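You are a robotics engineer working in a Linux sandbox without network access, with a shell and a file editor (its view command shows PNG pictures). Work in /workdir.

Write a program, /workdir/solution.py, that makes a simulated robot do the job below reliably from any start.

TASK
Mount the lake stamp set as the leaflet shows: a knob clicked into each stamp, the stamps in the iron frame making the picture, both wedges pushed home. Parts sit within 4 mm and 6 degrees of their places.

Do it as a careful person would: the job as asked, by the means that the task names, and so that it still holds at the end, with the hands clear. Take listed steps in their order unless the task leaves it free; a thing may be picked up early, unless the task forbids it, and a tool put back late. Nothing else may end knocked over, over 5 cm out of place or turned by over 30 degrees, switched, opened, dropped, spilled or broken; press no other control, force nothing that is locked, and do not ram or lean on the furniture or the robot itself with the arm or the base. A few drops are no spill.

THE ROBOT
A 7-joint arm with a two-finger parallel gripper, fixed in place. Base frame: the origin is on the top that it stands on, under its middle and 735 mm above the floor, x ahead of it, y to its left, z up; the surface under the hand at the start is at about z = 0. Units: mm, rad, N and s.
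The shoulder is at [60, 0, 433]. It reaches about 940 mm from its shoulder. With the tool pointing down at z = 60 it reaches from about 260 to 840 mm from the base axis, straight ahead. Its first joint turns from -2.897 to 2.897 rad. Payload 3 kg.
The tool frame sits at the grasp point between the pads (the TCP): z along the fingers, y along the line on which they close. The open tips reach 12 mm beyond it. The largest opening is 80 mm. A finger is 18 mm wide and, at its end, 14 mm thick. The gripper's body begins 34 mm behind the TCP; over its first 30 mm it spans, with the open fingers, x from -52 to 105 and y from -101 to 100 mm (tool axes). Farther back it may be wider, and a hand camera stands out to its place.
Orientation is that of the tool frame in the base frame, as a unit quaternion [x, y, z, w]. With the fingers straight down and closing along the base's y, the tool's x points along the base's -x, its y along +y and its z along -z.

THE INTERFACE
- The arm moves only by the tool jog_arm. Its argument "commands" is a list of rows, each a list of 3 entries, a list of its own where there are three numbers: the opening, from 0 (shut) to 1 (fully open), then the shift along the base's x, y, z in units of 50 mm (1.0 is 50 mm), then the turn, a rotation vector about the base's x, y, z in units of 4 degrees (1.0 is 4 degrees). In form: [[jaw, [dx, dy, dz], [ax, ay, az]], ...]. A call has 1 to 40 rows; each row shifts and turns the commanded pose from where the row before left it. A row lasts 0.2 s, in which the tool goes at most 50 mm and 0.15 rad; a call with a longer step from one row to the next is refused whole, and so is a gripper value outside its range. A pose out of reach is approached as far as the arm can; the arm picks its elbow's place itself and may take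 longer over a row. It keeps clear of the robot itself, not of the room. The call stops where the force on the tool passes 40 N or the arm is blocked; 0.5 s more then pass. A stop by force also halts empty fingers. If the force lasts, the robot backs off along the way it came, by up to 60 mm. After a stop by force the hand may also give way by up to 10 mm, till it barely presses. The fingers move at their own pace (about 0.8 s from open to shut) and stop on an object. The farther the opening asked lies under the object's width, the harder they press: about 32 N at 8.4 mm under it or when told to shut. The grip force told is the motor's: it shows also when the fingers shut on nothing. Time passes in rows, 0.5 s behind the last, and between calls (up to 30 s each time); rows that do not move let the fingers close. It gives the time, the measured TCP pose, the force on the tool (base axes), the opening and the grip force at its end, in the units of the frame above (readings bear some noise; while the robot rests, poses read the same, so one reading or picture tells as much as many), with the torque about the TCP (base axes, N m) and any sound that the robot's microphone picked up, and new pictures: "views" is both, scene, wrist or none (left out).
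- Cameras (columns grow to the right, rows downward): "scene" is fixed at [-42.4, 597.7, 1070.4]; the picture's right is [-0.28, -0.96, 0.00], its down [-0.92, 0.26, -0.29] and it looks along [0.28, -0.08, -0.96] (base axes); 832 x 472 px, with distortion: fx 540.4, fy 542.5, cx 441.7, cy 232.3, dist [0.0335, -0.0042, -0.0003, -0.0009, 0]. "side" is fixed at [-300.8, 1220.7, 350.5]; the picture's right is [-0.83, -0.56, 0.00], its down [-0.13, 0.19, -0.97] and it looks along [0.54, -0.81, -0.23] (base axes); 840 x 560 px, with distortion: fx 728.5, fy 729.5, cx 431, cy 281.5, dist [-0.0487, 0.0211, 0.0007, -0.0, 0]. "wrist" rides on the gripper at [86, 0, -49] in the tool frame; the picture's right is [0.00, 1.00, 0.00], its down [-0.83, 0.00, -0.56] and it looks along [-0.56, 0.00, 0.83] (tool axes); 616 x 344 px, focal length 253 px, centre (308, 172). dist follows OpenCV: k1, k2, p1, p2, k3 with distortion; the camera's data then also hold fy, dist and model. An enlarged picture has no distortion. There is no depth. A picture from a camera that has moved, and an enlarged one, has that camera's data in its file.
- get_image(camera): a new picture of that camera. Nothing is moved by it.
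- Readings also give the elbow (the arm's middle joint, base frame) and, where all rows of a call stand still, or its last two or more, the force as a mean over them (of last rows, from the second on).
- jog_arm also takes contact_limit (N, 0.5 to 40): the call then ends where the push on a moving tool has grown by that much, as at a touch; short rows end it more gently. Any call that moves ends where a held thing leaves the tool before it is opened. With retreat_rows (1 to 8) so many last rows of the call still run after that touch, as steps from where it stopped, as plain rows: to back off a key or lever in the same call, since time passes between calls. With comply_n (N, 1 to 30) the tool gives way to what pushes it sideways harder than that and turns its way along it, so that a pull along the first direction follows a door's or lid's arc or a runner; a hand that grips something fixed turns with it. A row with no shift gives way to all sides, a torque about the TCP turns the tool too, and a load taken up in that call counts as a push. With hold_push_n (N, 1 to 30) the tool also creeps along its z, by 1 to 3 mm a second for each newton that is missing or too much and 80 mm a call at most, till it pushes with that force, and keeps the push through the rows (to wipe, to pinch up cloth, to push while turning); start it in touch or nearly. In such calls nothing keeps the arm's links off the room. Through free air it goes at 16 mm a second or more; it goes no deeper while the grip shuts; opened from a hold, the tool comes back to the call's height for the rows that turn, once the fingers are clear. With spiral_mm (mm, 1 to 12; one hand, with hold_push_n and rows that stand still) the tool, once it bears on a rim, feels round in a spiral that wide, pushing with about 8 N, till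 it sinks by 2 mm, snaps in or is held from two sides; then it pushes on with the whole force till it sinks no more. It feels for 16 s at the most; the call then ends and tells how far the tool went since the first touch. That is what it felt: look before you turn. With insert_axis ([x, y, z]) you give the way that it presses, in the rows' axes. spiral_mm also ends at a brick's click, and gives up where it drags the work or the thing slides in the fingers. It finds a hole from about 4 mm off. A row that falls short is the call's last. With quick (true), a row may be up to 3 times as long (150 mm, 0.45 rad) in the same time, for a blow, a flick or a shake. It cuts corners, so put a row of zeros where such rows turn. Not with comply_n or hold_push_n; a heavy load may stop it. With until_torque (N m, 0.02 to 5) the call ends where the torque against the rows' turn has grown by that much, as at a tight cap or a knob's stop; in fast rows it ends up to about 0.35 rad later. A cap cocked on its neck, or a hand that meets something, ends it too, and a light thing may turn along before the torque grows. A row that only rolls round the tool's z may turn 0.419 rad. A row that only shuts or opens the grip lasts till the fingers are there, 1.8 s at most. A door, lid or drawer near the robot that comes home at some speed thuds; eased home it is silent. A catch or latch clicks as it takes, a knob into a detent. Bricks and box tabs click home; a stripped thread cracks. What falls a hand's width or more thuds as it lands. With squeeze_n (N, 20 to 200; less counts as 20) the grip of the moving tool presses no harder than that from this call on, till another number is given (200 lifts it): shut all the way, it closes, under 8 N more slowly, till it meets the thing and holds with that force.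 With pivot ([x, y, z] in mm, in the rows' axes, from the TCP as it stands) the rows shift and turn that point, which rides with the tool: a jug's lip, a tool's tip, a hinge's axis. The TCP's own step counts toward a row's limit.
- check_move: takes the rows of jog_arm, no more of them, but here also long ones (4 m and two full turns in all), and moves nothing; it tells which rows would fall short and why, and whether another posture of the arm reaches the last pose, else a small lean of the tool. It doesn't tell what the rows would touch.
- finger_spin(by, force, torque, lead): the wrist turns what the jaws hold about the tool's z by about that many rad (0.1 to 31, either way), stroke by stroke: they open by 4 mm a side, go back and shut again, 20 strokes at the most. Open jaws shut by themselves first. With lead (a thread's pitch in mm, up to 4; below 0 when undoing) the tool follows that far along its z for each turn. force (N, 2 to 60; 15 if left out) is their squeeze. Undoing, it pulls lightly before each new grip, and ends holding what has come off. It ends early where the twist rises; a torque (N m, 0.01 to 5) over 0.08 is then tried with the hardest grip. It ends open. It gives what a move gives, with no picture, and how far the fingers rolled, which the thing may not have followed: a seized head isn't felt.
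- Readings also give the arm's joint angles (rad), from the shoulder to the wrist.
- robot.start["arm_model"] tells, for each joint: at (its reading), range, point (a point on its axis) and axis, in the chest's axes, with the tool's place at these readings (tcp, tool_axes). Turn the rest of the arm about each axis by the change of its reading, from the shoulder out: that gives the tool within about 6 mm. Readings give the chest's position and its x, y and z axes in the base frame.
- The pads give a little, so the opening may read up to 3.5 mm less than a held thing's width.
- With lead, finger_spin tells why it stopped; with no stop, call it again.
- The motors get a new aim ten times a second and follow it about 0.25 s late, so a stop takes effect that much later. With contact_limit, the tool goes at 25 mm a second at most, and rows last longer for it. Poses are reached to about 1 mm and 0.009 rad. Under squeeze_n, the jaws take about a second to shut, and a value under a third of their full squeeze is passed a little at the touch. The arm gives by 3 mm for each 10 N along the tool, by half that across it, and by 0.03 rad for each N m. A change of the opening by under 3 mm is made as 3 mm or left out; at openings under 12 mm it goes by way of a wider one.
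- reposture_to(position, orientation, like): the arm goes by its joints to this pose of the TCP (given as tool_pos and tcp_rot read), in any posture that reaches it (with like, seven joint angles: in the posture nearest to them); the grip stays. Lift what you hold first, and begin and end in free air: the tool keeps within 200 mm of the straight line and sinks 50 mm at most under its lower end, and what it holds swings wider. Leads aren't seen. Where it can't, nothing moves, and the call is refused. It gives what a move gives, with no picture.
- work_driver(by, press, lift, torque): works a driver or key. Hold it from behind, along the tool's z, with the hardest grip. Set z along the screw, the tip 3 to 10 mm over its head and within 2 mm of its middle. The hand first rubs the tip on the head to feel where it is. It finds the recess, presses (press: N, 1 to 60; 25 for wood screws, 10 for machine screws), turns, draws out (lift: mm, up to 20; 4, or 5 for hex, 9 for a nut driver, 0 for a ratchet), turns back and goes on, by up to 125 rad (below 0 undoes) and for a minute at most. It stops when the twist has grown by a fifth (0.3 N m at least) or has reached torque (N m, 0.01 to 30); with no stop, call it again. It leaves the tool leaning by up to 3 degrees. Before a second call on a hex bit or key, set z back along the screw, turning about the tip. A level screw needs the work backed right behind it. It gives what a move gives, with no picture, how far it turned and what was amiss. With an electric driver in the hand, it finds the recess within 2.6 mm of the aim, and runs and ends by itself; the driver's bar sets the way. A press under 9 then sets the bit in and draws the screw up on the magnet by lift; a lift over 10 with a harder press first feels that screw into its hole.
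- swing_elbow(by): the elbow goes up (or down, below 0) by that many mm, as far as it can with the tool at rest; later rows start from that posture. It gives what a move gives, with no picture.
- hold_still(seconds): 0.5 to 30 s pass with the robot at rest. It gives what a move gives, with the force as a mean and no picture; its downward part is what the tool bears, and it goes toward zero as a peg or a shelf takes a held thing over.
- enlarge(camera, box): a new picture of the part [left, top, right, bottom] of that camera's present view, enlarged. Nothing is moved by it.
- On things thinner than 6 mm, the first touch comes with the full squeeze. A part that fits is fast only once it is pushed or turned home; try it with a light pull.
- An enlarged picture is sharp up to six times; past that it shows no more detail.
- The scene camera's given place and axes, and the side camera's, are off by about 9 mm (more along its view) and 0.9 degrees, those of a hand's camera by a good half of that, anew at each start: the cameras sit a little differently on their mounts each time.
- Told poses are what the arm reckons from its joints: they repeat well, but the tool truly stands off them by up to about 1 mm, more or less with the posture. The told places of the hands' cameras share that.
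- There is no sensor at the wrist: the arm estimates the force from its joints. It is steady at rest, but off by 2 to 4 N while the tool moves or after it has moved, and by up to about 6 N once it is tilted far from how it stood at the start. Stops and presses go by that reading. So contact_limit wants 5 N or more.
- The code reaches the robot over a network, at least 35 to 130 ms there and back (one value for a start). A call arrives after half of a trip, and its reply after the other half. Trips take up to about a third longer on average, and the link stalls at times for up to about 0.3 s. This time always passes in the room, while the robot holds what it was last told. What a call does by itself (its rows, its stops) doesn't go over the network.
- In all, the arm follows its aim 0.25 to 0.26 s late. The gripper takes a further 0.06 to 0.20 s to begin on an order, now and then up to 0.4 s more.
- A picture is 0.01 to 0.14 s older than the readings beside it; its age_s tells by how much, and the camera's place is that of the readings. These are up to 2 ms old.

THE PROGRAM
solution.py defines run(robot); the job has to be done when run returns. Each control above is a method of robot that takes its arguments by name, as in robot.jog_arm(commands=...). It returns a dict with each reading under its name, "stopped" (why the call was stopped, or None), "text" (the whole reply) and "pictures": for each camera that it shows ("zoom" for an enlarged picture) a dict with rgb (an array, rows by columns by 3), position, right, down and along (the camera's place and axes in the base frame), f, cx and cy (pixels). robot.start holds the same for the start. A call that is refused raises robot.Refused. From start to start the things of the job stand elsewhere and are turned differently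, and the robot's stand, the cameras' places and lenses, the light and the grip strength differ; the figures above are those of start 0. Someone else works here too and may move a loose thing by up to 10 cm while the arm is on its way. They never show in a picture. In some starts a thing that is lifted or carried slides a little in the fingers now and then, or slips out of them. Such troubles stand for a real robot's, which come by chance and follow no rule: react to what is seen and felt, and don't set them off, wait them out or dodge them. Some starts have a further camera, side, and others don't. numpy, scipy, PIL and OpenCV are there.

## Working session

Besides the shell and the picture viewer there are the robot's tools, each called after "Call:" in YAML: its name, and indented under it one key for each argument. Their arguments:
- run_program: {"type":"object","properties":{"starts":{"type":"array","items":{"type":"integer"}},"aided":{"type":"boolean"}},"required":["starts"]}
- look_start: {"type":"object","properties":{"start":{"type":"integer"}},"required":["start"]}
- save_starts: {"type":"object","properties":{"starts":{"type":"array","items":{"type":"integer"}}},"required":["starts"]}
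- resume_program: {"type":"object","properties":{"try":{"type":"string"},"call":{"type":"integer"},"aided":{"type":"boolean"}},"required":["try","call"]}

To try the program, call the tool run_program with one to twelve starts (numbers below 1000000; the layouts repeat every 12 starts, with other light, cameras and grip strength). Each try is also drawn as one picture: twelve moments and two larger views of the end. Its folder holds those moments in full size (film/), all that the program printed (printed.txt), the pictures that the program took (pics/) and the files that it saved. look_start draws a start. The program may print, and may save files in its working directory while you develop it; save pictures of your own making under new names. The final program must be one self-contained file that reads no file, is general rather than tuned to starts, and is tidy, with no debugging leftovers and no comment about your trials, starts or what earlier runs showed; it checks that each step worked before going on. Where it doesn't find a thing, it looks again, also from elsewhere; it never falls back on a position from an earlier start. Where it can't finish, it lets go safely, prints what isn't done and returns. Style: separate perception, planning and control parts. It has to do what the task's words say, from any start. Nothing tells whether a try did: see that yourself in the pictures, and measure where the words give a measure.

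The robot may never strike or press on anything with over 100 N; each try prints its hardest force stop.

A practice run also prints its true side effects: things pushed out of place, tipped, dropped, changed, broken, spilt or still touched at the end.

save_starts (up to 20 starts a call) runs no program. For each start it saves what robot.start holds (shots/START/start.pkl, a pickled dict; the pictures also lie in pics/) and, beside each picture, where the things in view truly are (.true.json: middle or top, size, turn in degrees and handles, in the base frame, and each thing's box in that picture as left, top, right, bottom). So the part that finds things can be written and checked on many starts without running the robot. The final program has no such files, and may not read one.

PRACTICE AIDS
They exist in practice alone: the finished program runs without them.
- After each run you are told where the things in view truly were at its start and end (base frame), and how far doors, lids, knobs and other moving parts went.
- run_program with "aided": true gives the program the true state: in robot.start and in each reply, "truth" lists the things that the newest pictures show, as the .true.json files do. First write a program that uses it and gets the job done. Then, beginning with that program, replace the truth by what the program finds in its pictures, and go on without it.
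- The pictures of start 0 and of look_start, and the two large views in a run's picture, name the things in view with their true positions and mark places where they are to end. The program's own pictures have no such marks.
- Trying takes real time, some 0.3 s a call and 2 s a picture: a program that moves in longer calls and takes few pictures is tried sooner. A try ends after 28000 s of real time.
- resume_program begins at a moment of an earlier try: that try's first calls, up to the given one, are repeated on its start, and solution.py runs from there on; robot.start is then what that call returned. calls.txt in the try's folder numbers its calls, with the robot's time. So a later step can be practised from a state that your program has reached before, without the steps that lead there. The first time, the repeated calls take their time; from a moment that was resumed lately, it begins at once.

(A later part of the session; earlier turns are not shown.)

Call:
run_program:
  starts: [60,61,62,63,64,65,66,67,68,69,70,71]
  aided: true

```text
start 60: the program ran to its end; ended at 1930 s after 1047 calls; force stops 0; side effects: none; picture: runs/033_start60/film.png
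truly, at the start (base frame, mm): treetop stamp middle [364.0, 776.0, 15.0], turned 49.0 degrees; cloud stamp middle [166.0, 756.0, 16.0], turned -41.0 degrees; bird stamp middle [185.0, 150.0, 16.0], turned -180.0 degrees; trunk stamp middle [312.0, 258.0, 16.0], turned -32.0 degrees; hillside stamp middle [112.0, 424.0, 13.0], turned -103.0 degrees; peak stamp middle [264.0, 780.0, 14.0], turned -95.0 degrees; ripple stamp middle [270.0, 160.0, 16.0], turned -180.0 degrees; shore stamp middle [80.0, 325.0, 10.0], turned -97.0 degrees; bay stamp middle [274.0, 712.0, 16.0], turned -104.0 degrees; short wedge middle [433.0, 215.0, 39.0], turned -90.0 degrees; long wedge middle [183.0, 430.0, 39.0], turned -90.0 degrees; stamp knob middle [343.0, 606.0, 13.0], turned -81.0 degrees; stamp knob middle [411.0, 492.0, 13.0], turned 18.0 degrees; stamp knob middle [405.0, 645.0, 13.0], turned -1.0 degrees; stamp knob middle [446.0, 434.0, 13.0], turned -146.0 degrees; stamp knob middle [261.0, 646.0, 13.0], turned -157.0 degrees
truly, at the end (base frame, mm): treetop stamp middle [350.0, 483.0, 21.0], turned -90.0 degrees; cloud stamp middle [349.0, 429.0, 21.0], turned -90.0 degrees; bird stamp middle [349.0, 382.0, 21.0], turned -90.0 degrees; trunk stamp middle [309.0, 490.0, 21.0], turned -90.0 degrees; hillside stamp middle [307.0, 429.0, 21.0], turned -90.0 degrees; peak stamp middle [307.0, 374.0, 21.0], turned -90.0 degrees; ripple stamp middle [271.0, 494.0, 21.0], turned -90.0 degrees; shore stamp middle [269.0, 438.0, 21.0], turned -90.0 degrees; bay stamp middle [269.0, 379.0, 21.0], turned -90.0 degrees; short wedge middle [310.0, 351.0, 44.0], turned 180.0 degrees; long wedge middle [248.0, 431.0, 44.0], turned -90.0 degrees; stamp knob middle [349.0, 429.0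, 42.0], turned -179.0 degrees; stamp knob middle [271.0, 494.0, 42.0], turned 150.0 degrees; stamp knob middle [269.0, 438.0, 42.0], turned 88.0 degrees; stamp knob middle [309.0, 490.0, 42.0], turned -44.0 degrees; stamp knob middle [349.0, 382.0, 42.0], turned -35.0 degrees
1047 The stamp set is mounted.

start 61: the program ran to its end; ended at 2236 s after 1177 calls; force stops 0; side effects: none; picture: runs/033_start61/film.png
truly, at the start (base frame, mm): treetop stamp middle [430.0, 483.0, 16.0], turned 144.0 degrees; cloud stamp middle [124.0, 682.0, 13.0], turned -172.0 degrees; bird stamp middle [185.0, 150.0, 16.0], turned 180.0 degrees; trunk stamp middle [296.0, 241.0, 16.0], turned 150.0 degrees; hillside stamp middle [137.0, 590.0, 16.0], turned -101.0 degrees; peak stamp middle [325.0, 654.0, 16.0], turned 78.0 degrees; ripple stamp middle [270.0, 160.0, 16.0], turned 180.0 degrees; shore stamp middle [144.0, 272.0, 16.0], turned 93.0 degrees; bay stamp middle [348.0, 573.0, 16.0], turned 29.0 degrees; short wedge middle [433.0, 215.0, 39.0], turned -90.0 degrees; long wedge middle [183.0, 430.0, 39.0], turned -90.0 degrees; stamp knob middle [395.0, 690.0, 13.0], turned -60.0 degrees; stamp knob middle [314.0, 704.0, 13.0], turned -146.0 degrees; stamp knob middle [276.0, 569.0, 13.0], turned 18.0 degrees; stamp knob middle [354.0, 771.0, 12.0], turned 3.0 degrees; stamp knob middle [403.0, 626.0, 13.0], turned 120.0 degrees
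truly, at the end (base frame, mm): treetop stamp middle [349.0, 483.0, 21.0], turned -90.0 degrees; cloud stamp middle [348.0, 431.0, 21.0], turned -91.0 degrees; bird stamp middle [350.0, 382.0, 21.0], turned -90.0 degrees; trunk stamp middle [308.0, 490.0, 21.0], turned -90.0 degrees; hillside stamp middle [307.0, 429.0, 21.0], turned -91.0 degrees; peak stamp middle [307.0, 375.0, 21.0], turned -91.0 degrees; ripple stamp middle [270.0, 493.0, 21.0], turned -90.0 degrees; shore stamp middle [268.0, 436.0, 21.0], turned -90.0 degrees; bay stamp middle [268.0, 379.0, 21.0], turned -90.0 degrees; short wedge middle [309.0, 350.0, 44.0], turned 180.0 degrees; long wedge middle [248.0, 431.0, 44.0], turned -90.0 degrees; stamp knob middle [308.0, 490.0, 42.0], turned 165.0 degrees; stamp knob middle [350.0, 382.0, 42.0], turned -105.0 degrees; stamp knob middle [349.0, 483.0, 42.0], turned 165.0 degrees; stamp knob middle [307.0, 429.0, 42.0], turned -46.0 degrees; stamp knob middle [270.0, 493.0, 42.0], turned -123.0 degrees
341 cloud knob: the part has slipped out of the fingers
464 trunk stamp: the part has slipped out of the fingers
603 trunk knob: the part has slipped out of the fingers
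863 bay stamp: the fingers have missed the bay stamp
983 shore knob: the fingers have met something at the knob
1177 The stamp set is mounted.

start 62: the program ran to its end; ended at 550 s after 307 calls; force stops 0; side effects: none; picture: runs/033_start62/film.png
truly, at the start (base frame, mm): treetop stamp middle [333.0, 681.0, 15.0], turned 132.0 degrees; cloud stamp middle [244.0, 600.0, 16.0], turned 6.0 degrees; bird stamp middle [185.0, 50.0, 16.0], turned -180.0 degrees; trunk stamp middle [268.0, 145.0, 16.0], turned -126.0 degrees; hillside stamp middle [119.0, 484.0, 14.0], turned 52.0 degrees; peak stamp middle [339.0, 537.0, 16.0], turned 119.0 degrees; ripple stamp middle [270.0, 60.0, 16.0], turned -180.0 degrees; shore stamp middle [186.0, 200.0, 16.0], turned 174.0 degrees; bay stamp middle [261.0, 529.0, 16.0], turned 15.0 degrees; short wedge middle [433.0, 115.0, 39.0], turned -90.0 degrees; long wedge middle [183.0, 330.0, 39.0], turned -90.0 degrees; stamp knob middle [312.0, 612.0, 13.0], turned 45.0 degrees; stamp knob middle [456.0, 630.0, 13.0], turned 134.0 degrees; stamp knob middle [434.0, 302.0, 13.0], turned 45.0 degrees; stamp knob middle [455.0, 521.0, 13.0], turned 141.0 degrees; stamp knob middle [365.0, 603.0, 13.0], turned 136.0 degrees
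truly, at the end (base frame, mm): treetop stamp middle [348.0, 383.0, 21.0], turned -90.0 degrees; cloud stamp middle [348.0, 330.0, 21.0], turned -90.0 degrees; bird stamp middle [175.0, 21.0, 16.0], turned -176.0 degrees; trunk stamp middle [268.0, 145.0, 16.0], turned -126.0 degrees; hillside stamp middle [119.0, 484.0, 14.0], turned 52.0 degrees; peak stamp middle [339.0, 537.0, 16.0], turned 119.0 degrees; ripple stamp middle [270.0, 60.0, 16.0], turned -180.0 degrees; shore stamp middle [186.0, 200.0, 16.0], turned 174.0 degrees; bay stamp middle [261.0, 529.0, 16.0], turned 15.0 degrees; short wedge middle [433.0, 115.0, 39.0], turned -90.0 degrees; long wedge middle [183.0, 330.0, 39.0], turned -90.0 degrees; stamp knob middle [312.0, 612.0, 13.0], turned 45.0 degrees; stamp knob middle [456.0, 630.0, 13.0], turned 134.0 degrees; stamp knob middle [434.0, 302.0, 13.0], turned 45.0 degrees; stamp knob middle [455.0, 521.0, 13.0], turned 141.0 degrees; stamp knob middle [365.0, 603.0, 13.0], turned 136.0 degrees
238 bird stamp: the fingers have met something at the bird stamp
255 bird stamp: the hand cannot get at the bird stamp
268 bird stamp: the hand cannot get at the bird stamp
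281 bird stamp: the hand cannot get at the bird stamp
294 bird stamp: the hand cannot get at the bird stamp
307 bird stamp: the hand cannot get at the bird stamp

start 63: the program ran to its end; ended at 2277 s after 1261 calls; force stops 0; side effects: none; picture: runs/033_start63/film.png
truly, at the start (base frame, mm): treetop stamp middle [294.0, 716.0, 16.0], turned -8.0 degrees; cloud stamp middle [174.0, 775.0, 15.0], turned -12.0 degrees; bird stamp middle [185.0, 150.0, 16.0], turned -180.0 degrees; trunk stamp middle [270.0, 260.0, 16.0], turned -82.0 degrees; hillside stamp middle [118.0, 453.0, 13.0], turned 83.0 degrees; peak stamp middle [265.0, 615.0, 16.0], turned -176.0 degrees; ripple stamp middle [270.0, 160.0, 16.0], turned -180.0 degrees; shore stamp middle [46.0, 247.0, 10.0], turned 73.0 degrees; bay stamp middle [435.0, 481.0, 16.0], turned -103.0 degrees; short wedge middle [433.0, 215.0, 39.0], turned -90.0 degrees; long wedge middle [183.0, 430.0, 39.0], turned -90.0 degrees; stamp knob middle [456.0, 581.0, 13.0], turned -47.0 degrees; stamp knob middle [361.0, 747.0, 13.0], turned 161.0 degrees; stamp knob middle [342.0, 549.0, 13.0], turned 10.0 degrees; stamp knob middle [401.0, 640.0, 13.0], turned -62.0 degrees; stamp knob middle [342.0, 595.0, 13.0], turned -168.0 degrees
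truly, at the end (base frame, mm): treetop stamp middle [350.0, 483.0, 21.0], turned -90.0 degrees; cloud stamp middle [350.0, 431.0, 21.0], turned -90.0 degrees; bird stamp middle [349.0, 383.0, 21.0], turned -90.0 degrees; trunk stamp middle [309.0, 491.0, 21.0], turned -90.0 degrees; hillside stamp middle [308.0, 429.0, 21.0], turned -90.0 degrees; peak stamp middle [307.0, 373.0, 21.0], turned -90.0 degrees; ripple stamp middle [270.0, 494.0, 21.0], turned -90.0 degrees; shore stamp middle [268.0, 436.0, 21.0], turned -90.0 degrees; bay stamp middle [269.0, 379.0, 21.0], turned -90.0 degrees; short wedge middle [309.0, 350.0, 44.0], turned 180.0 degrees; long wedge middle [248.0, 431.0, 44.0], turned -90.0 degrees; stamp knob middle [307.0, 373.0, 42.0], turned -75.0 degrees; stamp knob middle [350.0, 483.0, 42.0], turned -150.0 degrees; stamp knob middle [309.0, 491.0, 42.0], turned -136.0 degrees; stamp knob middle [270.0, 494.0, 42.0], turned -121.0 degrees; stamp knob middle [349.0, 383.0, 42.0], turned -14.0 degrees
212 treetop stamp: the part has slipped out of the fingers
262 cloud stamp: the part has slipped out of the fingers
311 bird stamp: the part has slipped out of the fingers
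872 ripple knob: the part has slipped out of the fingers
985 shore knob: the knob is not where it was
1147 bay knob: the part has slipped out of the fingers
1261 The stamp set is mounted.

start 64: the program ran to its end; ended at 1926 s after 994 calls; force stops 0; side effects: none; picture: runs/033_start64/film.png
truly, at the start (base frame, mm): treetop stamp middle [215.0, 755.0, 16.0], turned -90.0 degrees; cloud stamp middle [69.0, 761.0, 13.0], turned 123.0 degrees; bird stamp middle [152.0, 279.0, 16.0], turned -16.0 degrees; trunk stamp middle [389.0, 147.0, 16.0], turned -103.0 degrees; hillside stamp middle [155.0, 634.0, 16.0], turned -86.0 degrees; peak stamp middle [300.0, 691.0, 16.0], turned 12.0 degrees; ripple stamp middle [220.0, 210.0, 16.0], turned -180.0 degrees; shore stamp middle [71.0, 298.0, 14.0], turned -54.0 degrees; bay stamp middle [275.0, 791.0, 16.0], turned -71.0 degrees; short wedge middle [383.0, 265.0, 39.0], turned -90.0 degrees; long wedge middle [133.0, 480.0, 39.0], turned -90.0 degrees; stamp knob middle [236.0, 692.0, 13.0], turned -100.0 degrees; stamp knob middle [261.0, 597.0, 13.0], turned 18.0 degrees; stamp knob middle [346.0, 752.0, 13.0], turned -85.0 degrees; stamp knob middle [365.0, 532.0, 13.0], turned -68.0 degrees; stamp knob middle [351.0, 708.0, 13.0], turned -49.0 degrees
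truly, at the end (base frame, mm): treetop stamp middle [298.0, 534.0, 21.0], turned -90.0 degrees; cloud stamp middle [298.0, 481.0, 21.0], turned -90.0 degrees; bird stamp middle [299.0, 433.0, 21.0], turned -90.0 degrees; trunk stamp middle [257.0, 540.0, 21.0], turned -90.0 degrees; hillside stamp middle [257.0, 479.0, 21.0], turned -90.0 degrees; peak stamp middle [257.0, 425.0, 21.0], turned -90.0 degrees; ripple stamp middle [219.0, 544.0, 21.0], turned -90.0 degrees; shore stamp middle [219.0, 487.0, 21.0], turned -90.0 degrees; bay stamp middle [219.0, 429.0, 21.0], turned -90.0 degrees; short wedge middle [260.0, 401.0, 44.0], turned 180.0 degrees; long wedge middle [199.0, 481.0, 44.0], turned -90.0 degrees; stamp knob middle [299.0, 433.0, 42.0], turned 59.0 degrees; stamp knob middle [298.0, 534.0, 42.0], turned -31.0 degrees; stamp knob middle [219.0, 429.0, 42.0], turned -161.0 degrees; stamp knob middle [257.0, 540.0, 42.0], turned -29.0 degrees; stamp knob middle [219.0, 487.0, 42.0], turned 45.0 degrees
868 bay knob: the part has slipped out of the fingers
994 The stamp set is mounted.

start 65: the program ran to its end; ended at 1791 s after 1005 calls; force stops 0; side effects: none; picture: runs/033_start65/film.png
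truly, at the start (base frame, mm): treetop stamp middle [686.0, 311.0, 16.0], turned -135.0 degrees; cloud stamp middle [736.0, 486.0, 10.0], turned 138.0 degrees; bird stamp middle [345.0, -10.0, 16.0], turned -163.0 degrees; trunk stamp middle [369.0, -267.0, 13.0], turned -44.0 degrees; hillside stamp middle [574.0, 262.0, 16.0], turned -128.0 degrees; peak stamp middle [697.0, 139.0, 16.0], turned 121.0 degrees; ripple stamp middle [304.0, -78.0, 16.0], turned 135.0 degrees; shore stamp middle [291.0, 87.0, 16.0], turned -31.0 degrees; bay stamp middle [775.0, 288.0, 16.0], turned -172.0 degrees; short wedge middle [458.0, -154.0, 39.0], turned -135.0 degrees; long wedge middle [433.0, 175.0, 39.0], turned -135.0 degrees; stamp knob middle [650.0, 177.0, 13.0], turned -96.0 degrees; stamp knob middle [723.0, 76.0, 13.0], turned 90.0 degrees; stamp knob middle [614.0, 33.0, 13.0], turned -155.0 degrees; stamp knob middle [640.0, 76.0, 13.0], turned -164.0 degrees; stamp knob middle [560.0, -40.0, 13.0], turned 74.0 degrees
truly, at the end (base frame, mm): treetop stamp middle [588.0, 95.0, 21.0], turned -135.0 degrees; cloud stamp middle [552.0, 58.0, 21.0], turned -135.0 degrees; bird stamp middle [516.0, 24.0, 21.0], turned -135.0 degrees; trunk stamp middle [564.0, 128.0, 21.0], turned -135.0 degrees; hillside stamp middle [521.0, 85.0, 21.0], turned -135.0 degrees; peak stamp middle [481.0, 47.0, 21.0], turned -135.0 degrees; ripple stamp middle [539.0, 159.0, 21.0], turned -135.0 degrees; shore stamp middle [499.0, 119.0, 21.0], turned -135.0 degrees; bay stamp middle [458.0, 79.0, 21.0], turned -135.0 degrees; short wedge middle [467.0, 28.0, 44.0], turned -45.0 degrees; long wedge middle [480.0, 129.0, 44.0], turned -135.0 degrees; stamp knob middle [552.0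, 58.0, 42.0], turned 120.0 degrees; stamp knob middle [499.0, 119.0, 42.0], turned -150.0 degrees; stamp knob middle [588.0, 95.0, 42.0], turned -135.0 degrees; stamp knob middle [516.0, 24.0, 42.0], turned -151.0 degrees; stamp knob middle [539.0, 159.0, 42.0], turned -150.0 degrees
646 peak knob: the part has slipped out of the fingers
1005 The stamp set is mounted.

start 66: the program ran to its end; ended at 1720 s after 941 calls; force stops 0; side effects: none; picture: runs/033_start66/film.png
truly, at the start (base frame, mm): treetop stamp middle [743.0, 341.0, 16.0], turned -134.0 degrees; cloud stamp middle [586.0, 356.0, 16.0], turned -64.0 degrees; bird stamp middle [237.0, -25.0, 16.0], turned 135.0 degrees; trunk stamp middle [413.0, -35.0, 16.0], turned 45.0 degrees; hillside stamp middle [349.0, 233.0, 10.0], turned -62.0 degrees; peak stamp middle [778.0, 286.0, 16.0], turned 125.0 degrees; ripple stamp middle [304.0, -78.0, 16.0], turned 135.0 degrees; shore stamp middle [296.0, 57.0, 16.0], turned 172.0 degrees; bay stamp middle [660.0, 184.0, 16.0], turned 151.0 degrees; short wedge middle [458.0, -154.0, 39.0], turned -135.0 degrees; long wedge middle [433.0, 175.0, 39.0], turned -135.0 degrees; stamp knob middle [644.0, 265.0, 13.0], turned 151.0 degrees; stamp knob middle [728.0, 232.0, 13.0], turned -141.0 degrees; stamp knob middle [628.0, 60.0, 13.0], turned 164.0 degrees; stamp knob middle [520.0, -56.0, 13.0], turned -5.0 degrees; stamp knob middle [606.0, -19.0, 13.0], turned -66.0 degrees
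truly, at the end (base frame, mm): treetop stamp middle [589.0, 95.0, 21.0], turned -135.0 degrees; cloud stamp middle [551.0, 58.0, 21.0], turned -135.0 degrees; bird stamp middle [518.0, 24.0, 21.0], turned -135.0 degrees; trunk stamp middle [564.0, 129.0, 21.0], turned -135.0 degrees; hillside stamp middle [520.0, 86.0, 21.0], turned -135.0 degrees; peak stamp middle [482.0, 47.0, 21.0], turned -135.0 degrees; ripple stamp middle [539.0, 159.0, 21.0], turned -135.0 degrees; shore stamp middle [500.0, 120.0, 21.0], turned -135.0 degrees; bay stamp middle [458.0, 78.0, 21.0], turned -135.0 degrees; short wedge middle [467.0, 28.0, 44.0], turned -45.0 degrees; long wedge middle [481.0, 129.0, 44.0], turned -135.0 degrees; stamp knob middle [518.0, 24.0, 42.0], turned -30.0 degrees; stamp knob middle [589.0, 95.0, 42.0], turned 166.0 degrees; stamp knob middle [551.0, 58.0, 42.0], turned -149.0 degrees; stamp knob middle [482.0, 47.0, 42.0], turned 31.0 degrees; stamp knob middle [458.0, 78.0, 42.0], turned 30.0 degrees
941 The stamp set is mounted.

start 67: the program ran to its end; ended at 1837 s after 1069 calls; force stops 0; side effects: none; picture: runs/033_start67/film.png
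truly, at the start (base frame, mm): treetop stamp middle [265.0, 705.0, 16.0], turned -90.0 degrees; cloud stamp middle [24.0, 724.0, 10.0], turned -156.0 degrees; bird stamp middle [185.0, 150.0, 16.0], turned -180.0 degrees; trunk stamp middle [296.0, 290.0, 16.0], turned -170.0 degrees; hillside stamp middle [52.0, 535.0, 10.0], turned -139.0 degrees; peak stamp middle [336.0, 679.0, 16.0], turned -109.0 degrees; ripple stamp middle [270.0, 160.0, 16.0], turned -180.0 degrees; shore stamp middle [161.0, 294.0, 16.0], turned 29.0 degrees; bay stamp middle [434.0, 499.0, 16.0], turned -97.0 degrees; short wedge middle [433.0, 215.0, 39.0], turned -90.0 degrees; long wedge middle [183.0, 430.0, 39.0], turned -90.0 degrees; stamp knob middle [267.0, 596.0, 13.0], turned -83.0 degrees; stamp knob middle [400.0, 582.0, 13.0], turned -80.0 degrees; stamp knob middle [398.0, 549.0, 14.0], turned 8.0 degrees; stamp knob middle [308.0, 574.0, 13.0], turned -107.0 degrees; stamp knob middle [343.0, 777.0, 11.0], turned 128.0 degrees
truly, at the end (base frame, mm): treetop stamp middle [349.0, 484.0, 21.0], turned -90.0 degrees; cloud stamp middle [348.0, 431.0, 21.0], turned -90.0 degrees; bird stamp middle [348.0, 382.0, 21.0], turned -90.0 degrees; trunk stamp middle [307.0, 491.0, 21.0], turned -90.0 degrees; hillside stamp middle [306.0, 430.0, 21.0], turned -90.0 degrees; peak stamp middle [306.0, 374.0, 21.0], turned -90.0 degrees; ripple stamp middle [268.0, 494.0, 21.0], turned -90.0 degrees; shore stamp middle [268.0, 438.0, 21.0], turned -90.0 degrees; bay stamp middle [268.0, 380.0, 21.0], turned -90.0 degrees; short wedge middle [309.0, 351.0, 44.0], turned -180.0 degrees; long wedge middle [248.0, 432.0, 44.0], turned -90.0 degrees; stamp knob middle [348.0, 431.0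, 42.0], turned 43.0 degrees; stamp knob middle [268.0, 380.0, 42.0], turned -131.0 degrees; stamp knob middle [268.0, 438.0, 42.0], turned -105.0 degrees; stamp knob middle [349.0, 484.0, 42.0], turned -134.0 degrees; stamp knob middle [348.0, 382.0, 42.0], turned -76.0 degrees
727 bay stamp: the part has slipped out of the fingers
762 bay stamp: the bay stamp is not where it was
943 bay knob: the part has slipped out of the fingers
1069 The stamp set is mounted.

start 68: the program ran to its end; ended at 1981 s after 1028 calls; force stops 0; side effects: none; picture: runs/033_start68/film.png
truly, at the start (base frame, mm): treetop stamp middle [646.0, 253.0, 16.0], turned -18.0 degrees; cloud stamp middle [533.0, 432.0, 10.0], turned -24.0 degrees; bird stamp middle [237.0, -25.0, 16.0], turned 135.0 degrees; trunk stamp middle [375.0, -7.0, 16.0], turned -127.0 degrees; hillside stamp middle [346.0, 267.0, 10.0], turned 176.0 degrees; peak stamp middle [808.0, 275.0, 16.0], turned 38.0 degrees; ripple stamp middle [198.0, 85.0, 10.0], turned -129.0 degrees; shore stamp middle [334.0, 63.0, 16.0], turned -86.0 degrees; bay stamp middle [740.0, 259.0, 16.0], turned -124.0 degrees; short wedge middle [458.0, -154.0, 39.0], turned -135.0 degrees; long wedge middle [433.0, 175.0, 39.0], turned -135.0 degrees; stamp knob middle [705.0, 177.0, 13.0], turned 71.0 degrees; stamp knob middle [662.0, 166.0, 13.0], turned 9.0 degrees; stamp knob middle [534.0, -39.0, 13.0], turned -39.0 degrees; stamp knob middle [580.0, 203.0, 13.0], turned -56.0 degrees; stamp knob middle [850.0, 112.0, 8.0], turned 132.0 degrees
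truly, at the end (base frame, mm): treetop stamp middle [589.0, 95.0, 21.0], turned -135.0 degrees; cloud stamp middle [551.0, 58.0, 21.0], turned -135.0 degrees; bird stamp middle [517.0, 25.0, 21.0], turned -136.0 degrees; trunk stamp middle [564.0, 128.0, 21.0], turned -135.0 degrees; hillside stamp middle [520.0, 86.0, 21.0], turned -136.0 degrees; peak stamp middle [481.0, 47.0, 21.0], turned -135.0 degrees; ripple stamp middle [540.0, 158.0, 21.0], turned -135.0 degrees; shore stamp middle [498.0, 119.0, 21.0], turned -135.0 degrees; bay stamp middle [457.0, 78.0, 21.0], turned -135.0 degrees; short wedge middle [467.0, 28.0, 44.0], turned 135.0 degrees; long wedge middle [481.0, 130.0, 44.0], turned -135.0 degrees; stamp knob middle [551.0, 58.0, 42.0], turned -150.0 degrees; stamp knob middle [517.0, 25.0, 42.0], turned -136.0 degrees; stamp knob middle [498.0, 119.0, 42.0], turned -31.0 degrees; stamp knob middle [589.0, 95.0, 42.0], turned 136.0 degrees; stamp knob middle [457.0, 78.0, 42.0], turned -104.0 degrees
695 shore stamp: the shore stamp is not where it was
1028 The stamp set is mounted.

start 69: the program ran to its end; ended at 1785 s after 975 calls; force stops 0; side effects: none; picture: runs/033_start69/film.png
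truly, at the start (base frame, mm): treetop stamp middle [215.0, 705.0, 16.0], turned -90.0 degrees; cloud stamp middle [98.0, 735.0, 16.0], turned 87.0 degrees; bird stamp middle [116.0, 232.0, 16.0], turned 4.0 degrees; trunk stamp middle [220.0, 260.0, 16.0], turned -82.0 degrees; hillside stamp middle [38.0, 507.0, 10.0], turned -32.0 degrees; peak stamp middle [331.0, 702.0, 16.0], turned -175.0 degrees; ripple stamp middle [220.0, 160.0, 16.0], turned -180.0 degrees; shore stamp middle [77.0, 323.0, 14.0], turned -74.0 degrees; bay stamp middle [298.0, 611.0, 16.0], turned -38.0 degrees; short wedge middle [383.0, 215.0, 39.0], turned -90.0 degrees; long wedge middle [133.0, 430.0, 39.0], turned -90.0 degrees; stamp knob middle [218.0, 558.0, 13.0], turned -114.0 degrees; stamp knob middle [317.0, 789.0, 8.0], turned 85.0 degrees; stamp knob middle [352.0, 386.0, 13.0], turned -110.0 degrees; stamp knob middle [375.0, 504.0, 13.0], turned -5.0 degrees; stamp knob middle [423.0, 668.0, 11.0], turned -32.0 degrees
truly, at the end (base frame, mm): treetop stamp middle [298.0, 484.0, 21.0], turned -90.0 degrees; cloud stamp middle [299.0, 431.0, 21.0], turned -90.0 degrees; bird stamp middle [298.0, 383.0, 21.0], turned -89.0 degrees; trunk stamp middle [258.0, 490.0, 21.0], turned -90.0 degrees; hillside stamp middle [257.0, 428.0, 21.0], turned -90.0 degrees; peak stamp middle [258.0, 374.0, 21.0], turned -90.0 degrees; ripple stamp middle [219.0, 493.0, 21.0], turned -89.0 degrees; shore stamp middle [218.0, 437.0, 21.0], turned -90.0 degrees; bay stamp middle [219.0, 379.0, 21.0], turned -90.0 degrees; short wedge middle [259.0, 351.0, 44.0], turned 0.0 degrees; long wedge middle [198.0, 431.0, 44.0], turned -90.0 degrees; stamp knob middle [258.0, 490.0, 42.0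], turned -180.0 degrees; stamp knob middle [219.0, 379.0, 42.0], turned -119.0 degrees; stamp knob middle [299.0, 431.0, 42.0], turned -57.0 degrees; stamp knob middle [218.0, 437.0, 42.0], turned -179.0 degrees; stamp knob middle [258.0, 374.0, 42.0], turned -151.0 degrees
975 The stamp set is mounted.

start 70: the program ran to its end; ended at 1830 s after 1010 calls; force stops 0; side effects: none; picture: runs/033_start70/film.png
truly, at the start (base frame, mm): treetop stamp middle [760.0, 301.0, 16.0], turned -62.0 degrees; cloud stamp middle [656.0, 442.0, 15.0], turned 146.0 degrees; bird stamp middle [237.0, -25.0, 16.0], turned 135.0 degrees; trunk stamp middle [373.0, -23.0, 16.0], turned 72.0 degrees; hillside stamp middle [368.0, 204.0, 14.0], turned -177.0 degrees; peak stamp middle [647.0, 33.0, 16.0], turned 48.0 degrees; ripple stamp middle [304.0, -78.0, 16.0], turned 135.0 degrees; shore stamp middle [258.0, 179.0, 10.0], turned 98.0 degrees; bay stamp middle [624.0, 197.0, 16.0], turned 102.0 degrees; short wedge middle [458.0, -154.0, 39.0], turned -135.0 degrees; long wedge middle [433.0, 175.0, 39.0], turned -135.0 degrees; stamp knob middle [615.0, -6.0, 13.0], turned -50.0 degrees; stamp knob middle [729.0, 177.0, 13.0], turned 95.0 degrees; stamp knob middle [687.0, 208.0, 13.0], turned -168.0 degrees; stamp knob middle [663.0, 130.0, 13.0], turned 41.0 degrees; stamp knob middle [670.0, 290.0, 13.0], turned 95.0 degrees
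truly, at the end (base frame, mm): treetop stamp middle [588.0, 96.0, 21.0], turned -135.0 degrees; cloud stamp middle [551.0, 58.0, 21.0], turned -135.0 degrees; bird stamp middle [516.0, 24.0, 21.0], turned -135.0 degrees; trunk stamp middle [563.0, 130.0, 21.0], turned -135.0 degrees; hillside stamp middle [520.0, 85.0, 21.0], turned -135.0 degrees; peak stamp middle [481.0, 47.0, 21.0], turned -135.0 degrees; ripple stamp middle [539.0, 159.0, 21.0], turned -135.0 degrees; shore stamp middle [499.0, 119.0, 21.0], turned -135.0 degrees; bay stamp middle [458.0, 78.0, 21.0], turned -135.0 degrees; short wedge middle [467.0, 29.0, 44.0], turned -45.0 degrees; long wedge middle [481.0, 129.0, 44.0], turned -135.0 degrees; stamp knob middle [539.0, 159.0, 42.0], turned 138.0 degrees; stamp knob middle [520.0, 85.0, 42.0], turned 135.0 degrees; stamp knob middle [588.0, 96.0, 42.0], turned 121.0 degrees; stamp knob middle [481.0, 47.0, 42.0], turned 105.0 degrees; stamp knob middle [551.0, 58.0, 42.0], turned 166.0 degrees
220 cloud stamp: the part has slipped out of the fingers
710 bay stamp: the fingers have met something at the bay stamp
1010 The stamp set is mounted.

start 71: the program ran to its end; ended at 1809 s after 964 calls; force stops 0; side effects: none; picture: runs/033_start71/film.png
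truly, at the start (base frame, mm): treetop stamp middle [701.0, 327.0, 16.0], turned -156.0 degrees; cloud stamp middle [602.0, 413.0, 15.0], turned 131.0 degrees; bird stamp middle [237.0, -25.0, 16.0], turned 135.0 degrees; trunk stamp middle [378.0, -33.0, 16.0], turned -179.0 degrees; hillside stamp middle [346.0, 187.0, 13.0], turned 60.0 degrees; peak stamp middle [743.0, 221.0, 16.0], turned -25.0 degrees; ripple stamp middle [304.0, -78.0, 16.0], turned 135.0 degrees; shore stamp middle [276.0, 73.0, 16.0], turned 49.0 degrees; bay stamp middle [615.0, 11.0, 16.0], turned 81.0 degrees; short wedge middle [458.0, -154.0, 39.0], turned -135.0 degrees; long wedge middle [433.0, 175.0, 39.0], turned -135.0 degrees; stamp knob middle [636.0, 200.0, 13.0], turned -48.0 degrees; stamp knob middle [719.0, 272.0, 13.0], turned -151.0 degrees; stamp knob middle [761.0, 304.0, 13.0], turned 134.0 degrees; stamp knob middle [687.0, 163.0, 13.0], turned -56.0 degrees; stamp knob middle [543.0, -28.0, 13.0], turned -153.0 degrees
truly, at the end (base frame, mm): treetop stamp middle [588.0, 94.0, 21.0], turned -135.0 degrees; cloud stamp middle [551.0, 58.0, 21.0], turned -135.0 degrees; bird stamp middle [518.0, 24.0, 21.0], turned -135.0 degrees; trunk stamp middle [565.0, 128.0, 21.0], turned -135.0 degrees; hillside stamp middle [521.0, 86.0, 21.0], turned -136.0 degrees; peak stamp middle [484.0, 47.0, 21.0], turned -135.0 degrees; ripple stamp middle [539.0, 159.0, 21.0], turned -135.0 degrees; shore stamp middle [499.0, 120.0, 21.0], turned -135.0 degrees; bay stamp middle [458.0, 79.0, 21.0], turned -135.0 degrees; short wedge middle [469.0, 29.0, 44.0], turned 135.0 degrees; long wedge middle [481.0, 130.0, 44.0], turned -135.0 degrees; stamp knob middle [484.0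, 47.0, 42.0], turned -150.0 degrees; stamp knob middle [521.0, 86.0, 42.0], turned -46.0 degrees; stamp knob middle [518.0, 24.0, 42.0], turned -74.0 degrees; stamp knob middle [551.0, 58.0, 42.0], turned 105.0 degrees; stamp knob middle [565.0, 128.0, 42.0], turned -165.0 degrees
191 treetop stamp: the treetop stamp is not where it was
964 The stamp set is mounted.
```

```bash
cd /workdir; ls; ls src dev runs | head -120; wc -l src/*; cat runs/033_start62/notes.txt | tail -60
```

```text
dev
pics
runs
shots
solution.py
src
start0
dev:
_e.py
_t.py
a.png
b.png
build.py
c.png
c1.py
c2.py
cal.pkl
cal.py
cal0.pkl
common.py
d1.py
d2.py
e1.py
e2.py
e3.py
e4.py
e5.py
e6.py
ed.py
embed.py
hook.py
j.py
kfit.py
knobs.pkl
lay.py
lib0.py
m0.png
m1.png
m2.png
meas.py
meas2.py
meas3.py
mk.py
n.sh
pic.npy
plan.py
res.sh
scenes.pkl
show.py
show2.py
sol.py
sol_old.py
st.py
t.py
t1.txt
t2.py
t2.txt
t3.py
t4.py
t5.py
t6.py
t7.py
tpl.py
tpl0.pkl
tpl2.py
why.py
why2.py
x0.npy

runs:
002_start1
003_start0
004_start0
005_start0
006_start0
007_start0
008_start0
010_start0
010_start6
011_start13
011_start14
011_start15
011_start16
011_start17
011_start19
011_start20
011_start21
011_start22
011_start23
012_start0
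012_start13
012_start14
012_start15
012_start16
012_start17
012_start19
012_start20
012_start21
012_start22
012_start23
012_start6
013_start6
014_start6
015_start6
016_start6
017_start0
017_start1
017_start15
017_start16
018_start0
019_start0
020_start16
021_start16
022_start1
022_start16
022_start2
022_start3
023_start3
024_start3
025_start0
025_start2
025_start4
025_start5
025_start6
025_start7
025_start8
025_start9
   141 src/00_head.py
   132 src/10_kit.py
    60 src/12_picture.py
   138 src/20_view.py
   188 src/21_frame.py
   139 src/22_stamps.py
   219 src/24_outlines.py
   118 src/30_scene.py
    98 src/40_arm.py
    71 src/42_routes.py
   371 src/44_grasps.py
   101 src/60_control.py
    57 src/62_pilot.py
   207 src/64_eyes.py
   205 src/66_hand.py
   147 src/80_job.py
  2392 total
 255  452.2   fit review_frame cloud m0.95 at [-0.3 42.6 21. ] tilt 0.0 moved [-0.5  0.1 -0. ] 0.2 err [-0.9 -0.6 -0.2] tt 0 #60
 255  452.2 scene 5
 255  452.2 relay bird
 255  452.2   SETBACK in relay the hand cannot get at the bird stamp
 255  452.2 PRINT bird stamp: the hand cannot get at the bird stamp
 255  452.2 ===== bird stamp
 261  463.6   fit inspect bird m0.94 at [ 307.9 -129.2   16.4] tilt 6.0 moved [1.  0.9 0.4] 6.0 err [-0.1  0.5  0.3] tt 0 #61
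 261  463.6   fit settled bird m0.87 at [ 308.5 -130.    16. ] tilt 0.0 moved [-0.9 -0.6 -0. ] 0.0 err [-0.9 -0.2 -0.1] tt 0 #62
 261  463.6   accept True bird m0.94 at [ 307.9 -129.2   16.4] tilt 6 err [-0.1  0.5  0.3] tt 0
 261  463.6 scene 6
 261  463.6 review_frame
 268  474.9   follow (array([ 0.1, -0.1,  0. ]), np.float64(0.02))
 268  474.9   fit review_frame treetop m0.92 at [-52.4  42.7  21. ] tilt 0.0 moved [-0.5  0.4 -0. ] 0.1 err [-0.7 -1.5 -0.2] tt 0 #63
 268  474.9   fit review_frame cloud m0.92 at [ 0.  42.8 21. ] tilt 0.0 moved [-0.3 -0.2 -0. ] 0.1 err [-0.7 -0.9 -0.2] tt 0 #64
 268  474.9 scene 7
 268  474.9 relay bird
 268  474.9   SETBACK in relay the hand cannot get at the bird stamp
 268  474.9 PRINT bird stamp: the hand cannot get at the bird stamp
 268  474.9 ===== bird stamp
 274  488.3   fit inspect bird m0.94 at [ 307.6 -128.4   17. ] tilt 8.4 moved [0.8 0.3 0.6] 2.4 err [0.7 0.7 0.9] tt 0 #65
 274  488.3   fit settled bird m0.87 at [ 308.5 -129.8   16. ] tilt 0.0 moved [-1.4 -0.9 -0. ] 0.0 err [-0.7 -0.2 -0.1] tt 0 #66
 274  488.3   accept True bird m0.94 at [ 307.6 -128.4   17. ] tilt 8 err [0.7 0.7 0.9] tt 0
 274  488.3 scene 8
 274  488.3 review_frame
 281  499.7   follow (array([-0.1, -0.2,  0. ]), np.float64(-0.02))
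 281  499.7   fit review_frame treetop m0.92 at [-52.6  42.7  21. ] tilt 0.0 moved [-0.5  0.6 -0. ] 0.1 err [-0.7 -1.3 -0.2] tt 0 #67
 281  499.7   fit review_frame cloud m0.94 at [-0.1 42.8 21. ] tilt 0.0 moved [-0.3 -0.1 -0. ] 0.1 err [-0.7 -0.8 -0.2] tt 0 #68
 281  499.7 scene 9
 281  499.7 relay bird
 281  499.7   SETBACK in relay the hand cannot get at the bird stamp
 281  499.7 PRINT bird stamp: the hand cannot get at the bird stamp
 281  499.7 ===== bird stamp
 287  513.3   fit inspect bird m0.93 at [ 307.5 -128.3   17.7] tilt 9.8 moved [0.1 0.1 0.7] 1.6 err [0.8 0.9 1.5] tt 0 #69
 287  513.3   fit settled bird m0.87 at [ 308.6 -130.    16. ] tilt 0.0 moved [-1.8 -1.1 -0. ] 0.1 err [-0.9 -0.3 -0.1] tt 0 #70
 287  513.3   accept True bird m0.93 at [ 307.5 -128.3   17.7] tilt 10 err [0.8 0.9 1.5] tt 0
 287  513.3 scene 10
 287  513.3 review_frame
 294  524.6   follow (array([0.2, 0.1, 0. ]), np.float64(0.01))
 294  524.6   fit review_frame treetop m0.91 at [-52.3  43.   21. ] tilt 0.0 moved [-0.2  0.3 -0. ] 0.1 err [-0.5 -1.6 -0.2] tt 0 #71
 294  524.6   fit review_frame cloud m0.92 at [ 0.1 42.9 21. ] tilt 0.0 moved [-0.1 -0.2 -0. ] 0.0 err [-0.6 -1.  -0.2] tt 0 #72
 294  524.6 scene 11
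 294  524.6 relay bird
 294  524.6   SETBACK in relay the hand cannot get at the bird stamp
 294  524.6 PRINT bird stamp: the hand cannot get at the bird stamp
 294  524.6 ===== bird stamp
 300  538.2   fit inspect bird m0.93 at [ 307.2 -128.    18.3] tilt 10.2 moved [0.3 0.2 0.7] 0.4 err [1.1 1.1 2.2] tt 0 #73
 300  538.2   fit settled bird m0.88 at [ 308.4 -130.    16. ] tilt 0.0 moved [-2.  -1.1 -0. ] 0.1 err [-0.9 -0.1 -0.1] tt 0 #74
 300  538.2   accept True bird m0.93 at [ 307.2 -128.    18.3] tilt 10 err [1.1 1.1 2.2] tt 0
 300  538.2 scene 12
 300  538.2 review_frame
 307  549.6   follow (array([ 0. , -0.2,  0. ]), np.float64(-0.11))
 307  549.6   fit review_frame treetop m0.93 at [-52.4  42.7  21. ] tilt 0.0 moved [-0.5  0.4 -0. ] 0.1 err [-0.7 -1.5 -0.2] tt 0 #75
 307  549.6   fit review_frame cloud m0.95 at [ 0.1 42.7 21. ] tilt 0.0 moved [-0.4 -0.3 -0. ] 0.0 err [-0.8 -1.  -0.1] tt 0 #76
 307  549.6 scene 13
 307  549.6 relay bird
 307  549.6   SETBACK in relay the hand cannot get at the bird stamp
 307  549.6 PRINT bird stamp: the hand cannot get at the bird stamp
 307  549.6 final treetop [ 0.3 -0.  -0. ] [0.  0.  0.2]
 307  549.6 final cloud [-0.9 -0.2 -0. ] [ 0.   0.  -0.3]
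 307  549.6 wall 617 cpu 79 {'w_get_image': 16, 'w_jog_arm': 337, 'w_check_move': 50, 'w_enlarge': 80}
```

```bash
cd /workdir; cat src/40_arm* src/42_routes*
```

```text
# ======================================================================================
# Planning: the robot's shape and reach
# ======================================================================================

FULL_OPENING, FINGER_TIP = 80.0, 12.0
CAMERA = shift(86, 0, -49) @ turn(y=-34.3) @ turn(z=90)
HAND = np.array([box((-22, -103, -60), (22, 103, -34)),
                 box((-33, -108, -110), (33, 108, -60)),
                 box((-50, -50, -250), (50, 50, -110)),
                 box((-54, -20, -86), (-20, 20, -43)),
                 box((30, -22, -104), (95, 22, -76)),
                 CAMERA @ box((-22, -11, -36), (22, 17, -6))])
FINGER = np.array([box((-9, 0, -6), (9, 14.4, FINGER_TIP)),
                   box((-10.5, 0, -20), (10.5, 21, -6)),
                   box((-11, 0, -34), (11, 27, -20))])
WRIST = box((-60, -60, -60), (60, 60, 60))
ROBOT_STAND = np.array([box((-200, -131, 58), (149, 219, 101)),
                        box((-200, -131, 0), (149, 150, 58)),
                        box((-40, -85, 0), (138, 85, 520)),
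                        box((-215, 130, 0), (-105, 240, 1200))])


def finger_boxes(opening):
    """Both fingers, in the tool's axes."""
    finger = shift(y=opening / 2) @ FINGER
    return np.concatenate([finger, turn(z=180) @ finger])


class Chain:
    """The arm's kinematics. Joints and poses come in stacks."""

    REST = np.array([0, 0.3, 0, 2.0, 0, 0.84, 0])
    PULL = np.array([0, 0, 0.3, 0, 0.1, 0, 0])
    STRETCHED = 0.6

    def __init__(self, start):
        model = start["arm_model"]
        chest, tool = shift(*start["chest position"]), shift(*model["tcp"])
        chest[:3, :3] = np.transpose(start["chest axes"])
        tool[:3, :3] = Rotation.from_matrix(np.transpose(model["tool_axes"])).as_matrix()
        self.tool, self.at = chest @ tool, np.array(model["at"])
        self.points = place(chest, model["point"])
        self.axes = unit(np.array(model["axis"]) @ chest[:3, :3].T)
        self.low, self.high = (np.array(model["range"]) + (0.08, -0.08)).T
        self.low[3] = self.STRETCHED

    def forward(self, joints):
        """The tool's poses, and each joint's point and axis."""
        link, points, axes = np.tile(np.eye(4), (len(joints), 1, 1)), [], []
        for point, axis, angle in zip(self.points, self.axes, (joints - self.at).T):
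            points.append(place(link, point))
            axes.append(link[:, :3, :3] @ axis)
            step = np.tile(np.eye(4), (len(joints), 1, 1))
            step[:, :3, :3] = Rotation.from_rotvec(angle[:, None] * axis).as_matrix()
            step[:, :3, 3] = point - step[:, :3, :3] @ point
            link = link @ step
        return link @ self.tool, np.stack(points, 1), np.stack(axes, 1)

    def first_guess(self, poses):
        joints = np.tile(self.REST, (len(poses), 1))
        joints[:, 0] = np.radians(heading(place(poses, (0, 0, -200)) - self.points[0]))
        spin = joints[:, 0] - np.radians(heading(poses[:, :3, 1]) - 90)
        middle = (self.low[6] + self.high[6]) / 2
        joints[:, 6] = middle + np.radians(wrapped(np.degrees(spin - middle)))
        return joints

    def solve(self, poses, joints=None):
        """Joints that reach these poses with the elbow high, and their strain (inf: too far)."""
        joints = self.first_guess(poses) if joints is None else joints
        for step in range(30):
            joints = np.clip(joints, self.low, self.high)
            tools, points, axes = self.forward(joints)
            miss = np.hstack([(origin(poses) - origin(tools)) / 300,
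                              np.radians(turn_between(tools, poses))])
            if step == 29:
                break
            rates = np.concatenate([np.cross(axes, origin(tools)[:, None] - points) / 300, axes], 2)
            pull = -joints * self.PULL * (step < 18)
            downhill = (rates @ miss[..., None])[..., 0]
            held = (joints <= self.low) & (downhill < 0) | (joints >= self.high) & (downhill > 0)
            rates[held] = 0
            across = np.swapaxes(rates, 1, 2)
            wanted = miss[..., None] - across @ pull[..., None]
            change = pull + (rates @ np.linalg.solve(across @ rates + 2e-3 * np.eye(6), wanted))[..., 0]
            joints = joints + change / np.maximum(1, np.abs(change).max(1, keepdims=True) / 0.5)
        return joints, np.where(length(miss) < 0.004, self.strain(joints), np.inf)

    def strain(self, joints):
        """How awkward a posture is: near a joint's limit, or with the arm twisted."""
        room = np.minimum(joints - self.low, self.high - joints)
        return (np.maximum(0, 1 - room / 0.35) ** 2).sum(1) + joints[:, 2] ** 2 + 0.3 * joints[:, 4] ** 2

    def wrist_boxes(self, joints):
        boxes = np.tile(WRIST, (len(joints), 1, 1, 1))
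        boxes[:, 0, :3, 3] = self.forward(joints)[1][:, 5]
        return boxes


# ======================================================================================
# Planning: routes and viewpoints
# ======================================================================================

LOOSE_LAYER = slab(0, 0, 4000, 4000, 36)  # no route goes as low as the parts that lie about
# The least heights that routes are tried at, each with the room that it has to leave.
ROUTE_LEVELS = [(0, 25), (90, 25), (105, 25), (125, 25), (145, 12), (200, 12), (270, 12), (350, 12), (0, 12)]


def between(start, end, shares):
    """Poses on the straight way from one pose to another."""
    step, twist = origin(end) - origin(start), turn_between(start, end)
    poses = np.array([turn(*twist * share) @ start for share in shares])
    poses[:, :3, 3] = origin(start) + np.outer(shares, step)
    return poses


def subdivided(poses, stride=12.0, swing=5.0):
    fine = [poses[:1]]
    for start, end in zip(poses, poses[1:]):
        count = max(length(origin(end) - origin(start)) / stride, length(turn_between(start, end)) / swing)
        fine.append(between(start, end, np.linspace(0, 1, int(count) + 2)[1:]))
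    return np.concatenate(fine)


def at_least(poses, height):
    raised = np.array(poses)
    raised[..., 2, 3] = np.maximum(raised[..., 2, 3], height)
    return raised


def is_clear(route, body, obstacles, margin=12):
    """Whether a body keeps a distance along a route, or at least as much as at its ends."""
    room = clearance(subdivided(route)[:, None] @ body, np.concatenate([obstacles, [LOOSE_LAYER]]), 30.0)
    return room.min() >= min(margin, room[0], room[-1]) - 1


def routes(chain, start, joints, goal, body, obstacles):
    """Clear routes for the tool, the lowest first: on the arc that the joints like, or cutting it."""
    if length(origin(goal) - origin(start)) < 150 and length(turn_between(start, goal)) < 30:
        if is_clear(np.array([start, goal]), body, obstacles):
            yield [goal]
    end = chain.solve(goal[None])[0][0]
    count = max(np.abs(end - joints).max() / 0.125, length(origin(goal) - origin(start)) / 35)
    swing = chain.forward(np.linspace(joints, end, min(int(count), 28) + 2))[0]
    swing[0], swing[-1] = start, goal
    chord = np.linspace(origin(start), origin(goal), len(swing))
    swing[:, 2, 3] = chord[:, 2]
    bulge = origin(swing) - chord
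    for share, (height, margin) in itertools.product((1, 0.5, 0, -0.5), ROUTE_LEVELS):
        swing[:, :3, 3] = chord + share * bulge
        route = np.array([start, *at_least(swing, height), goal])
        if is_clear(route, body, obstacles, margin):
            yield list(route[1:])


def looking_at(target, distance, yaw, pitch):
    """The tool's pose in which the hand camera looks at a point."""
    tool = turn(z=yaw) @ DOWN @ turn(y=pitch)
    return moved(tool, target - place(tool @ CAMERA, (0, 0, distance)))


def easiest(chain, poses, costs, joints, body, obstacles):
    """These poses by rising effort, without those that are out of reach or too tight."""
    ends, strain = chain.solve(poses)
    room = np.minimum(clearance(poses[:, None] @ body, obstacles),
                      clearance(chain.wrist_boxes(ends), obstacles))
    effort = np.where(room < 15, np.inf, costs + 1.5 * strain + 0.15 * np.abs(ends - joints).max(1))
    return poses[np.argsort(effort)[:np.isfinite(effort).sum()]]
```

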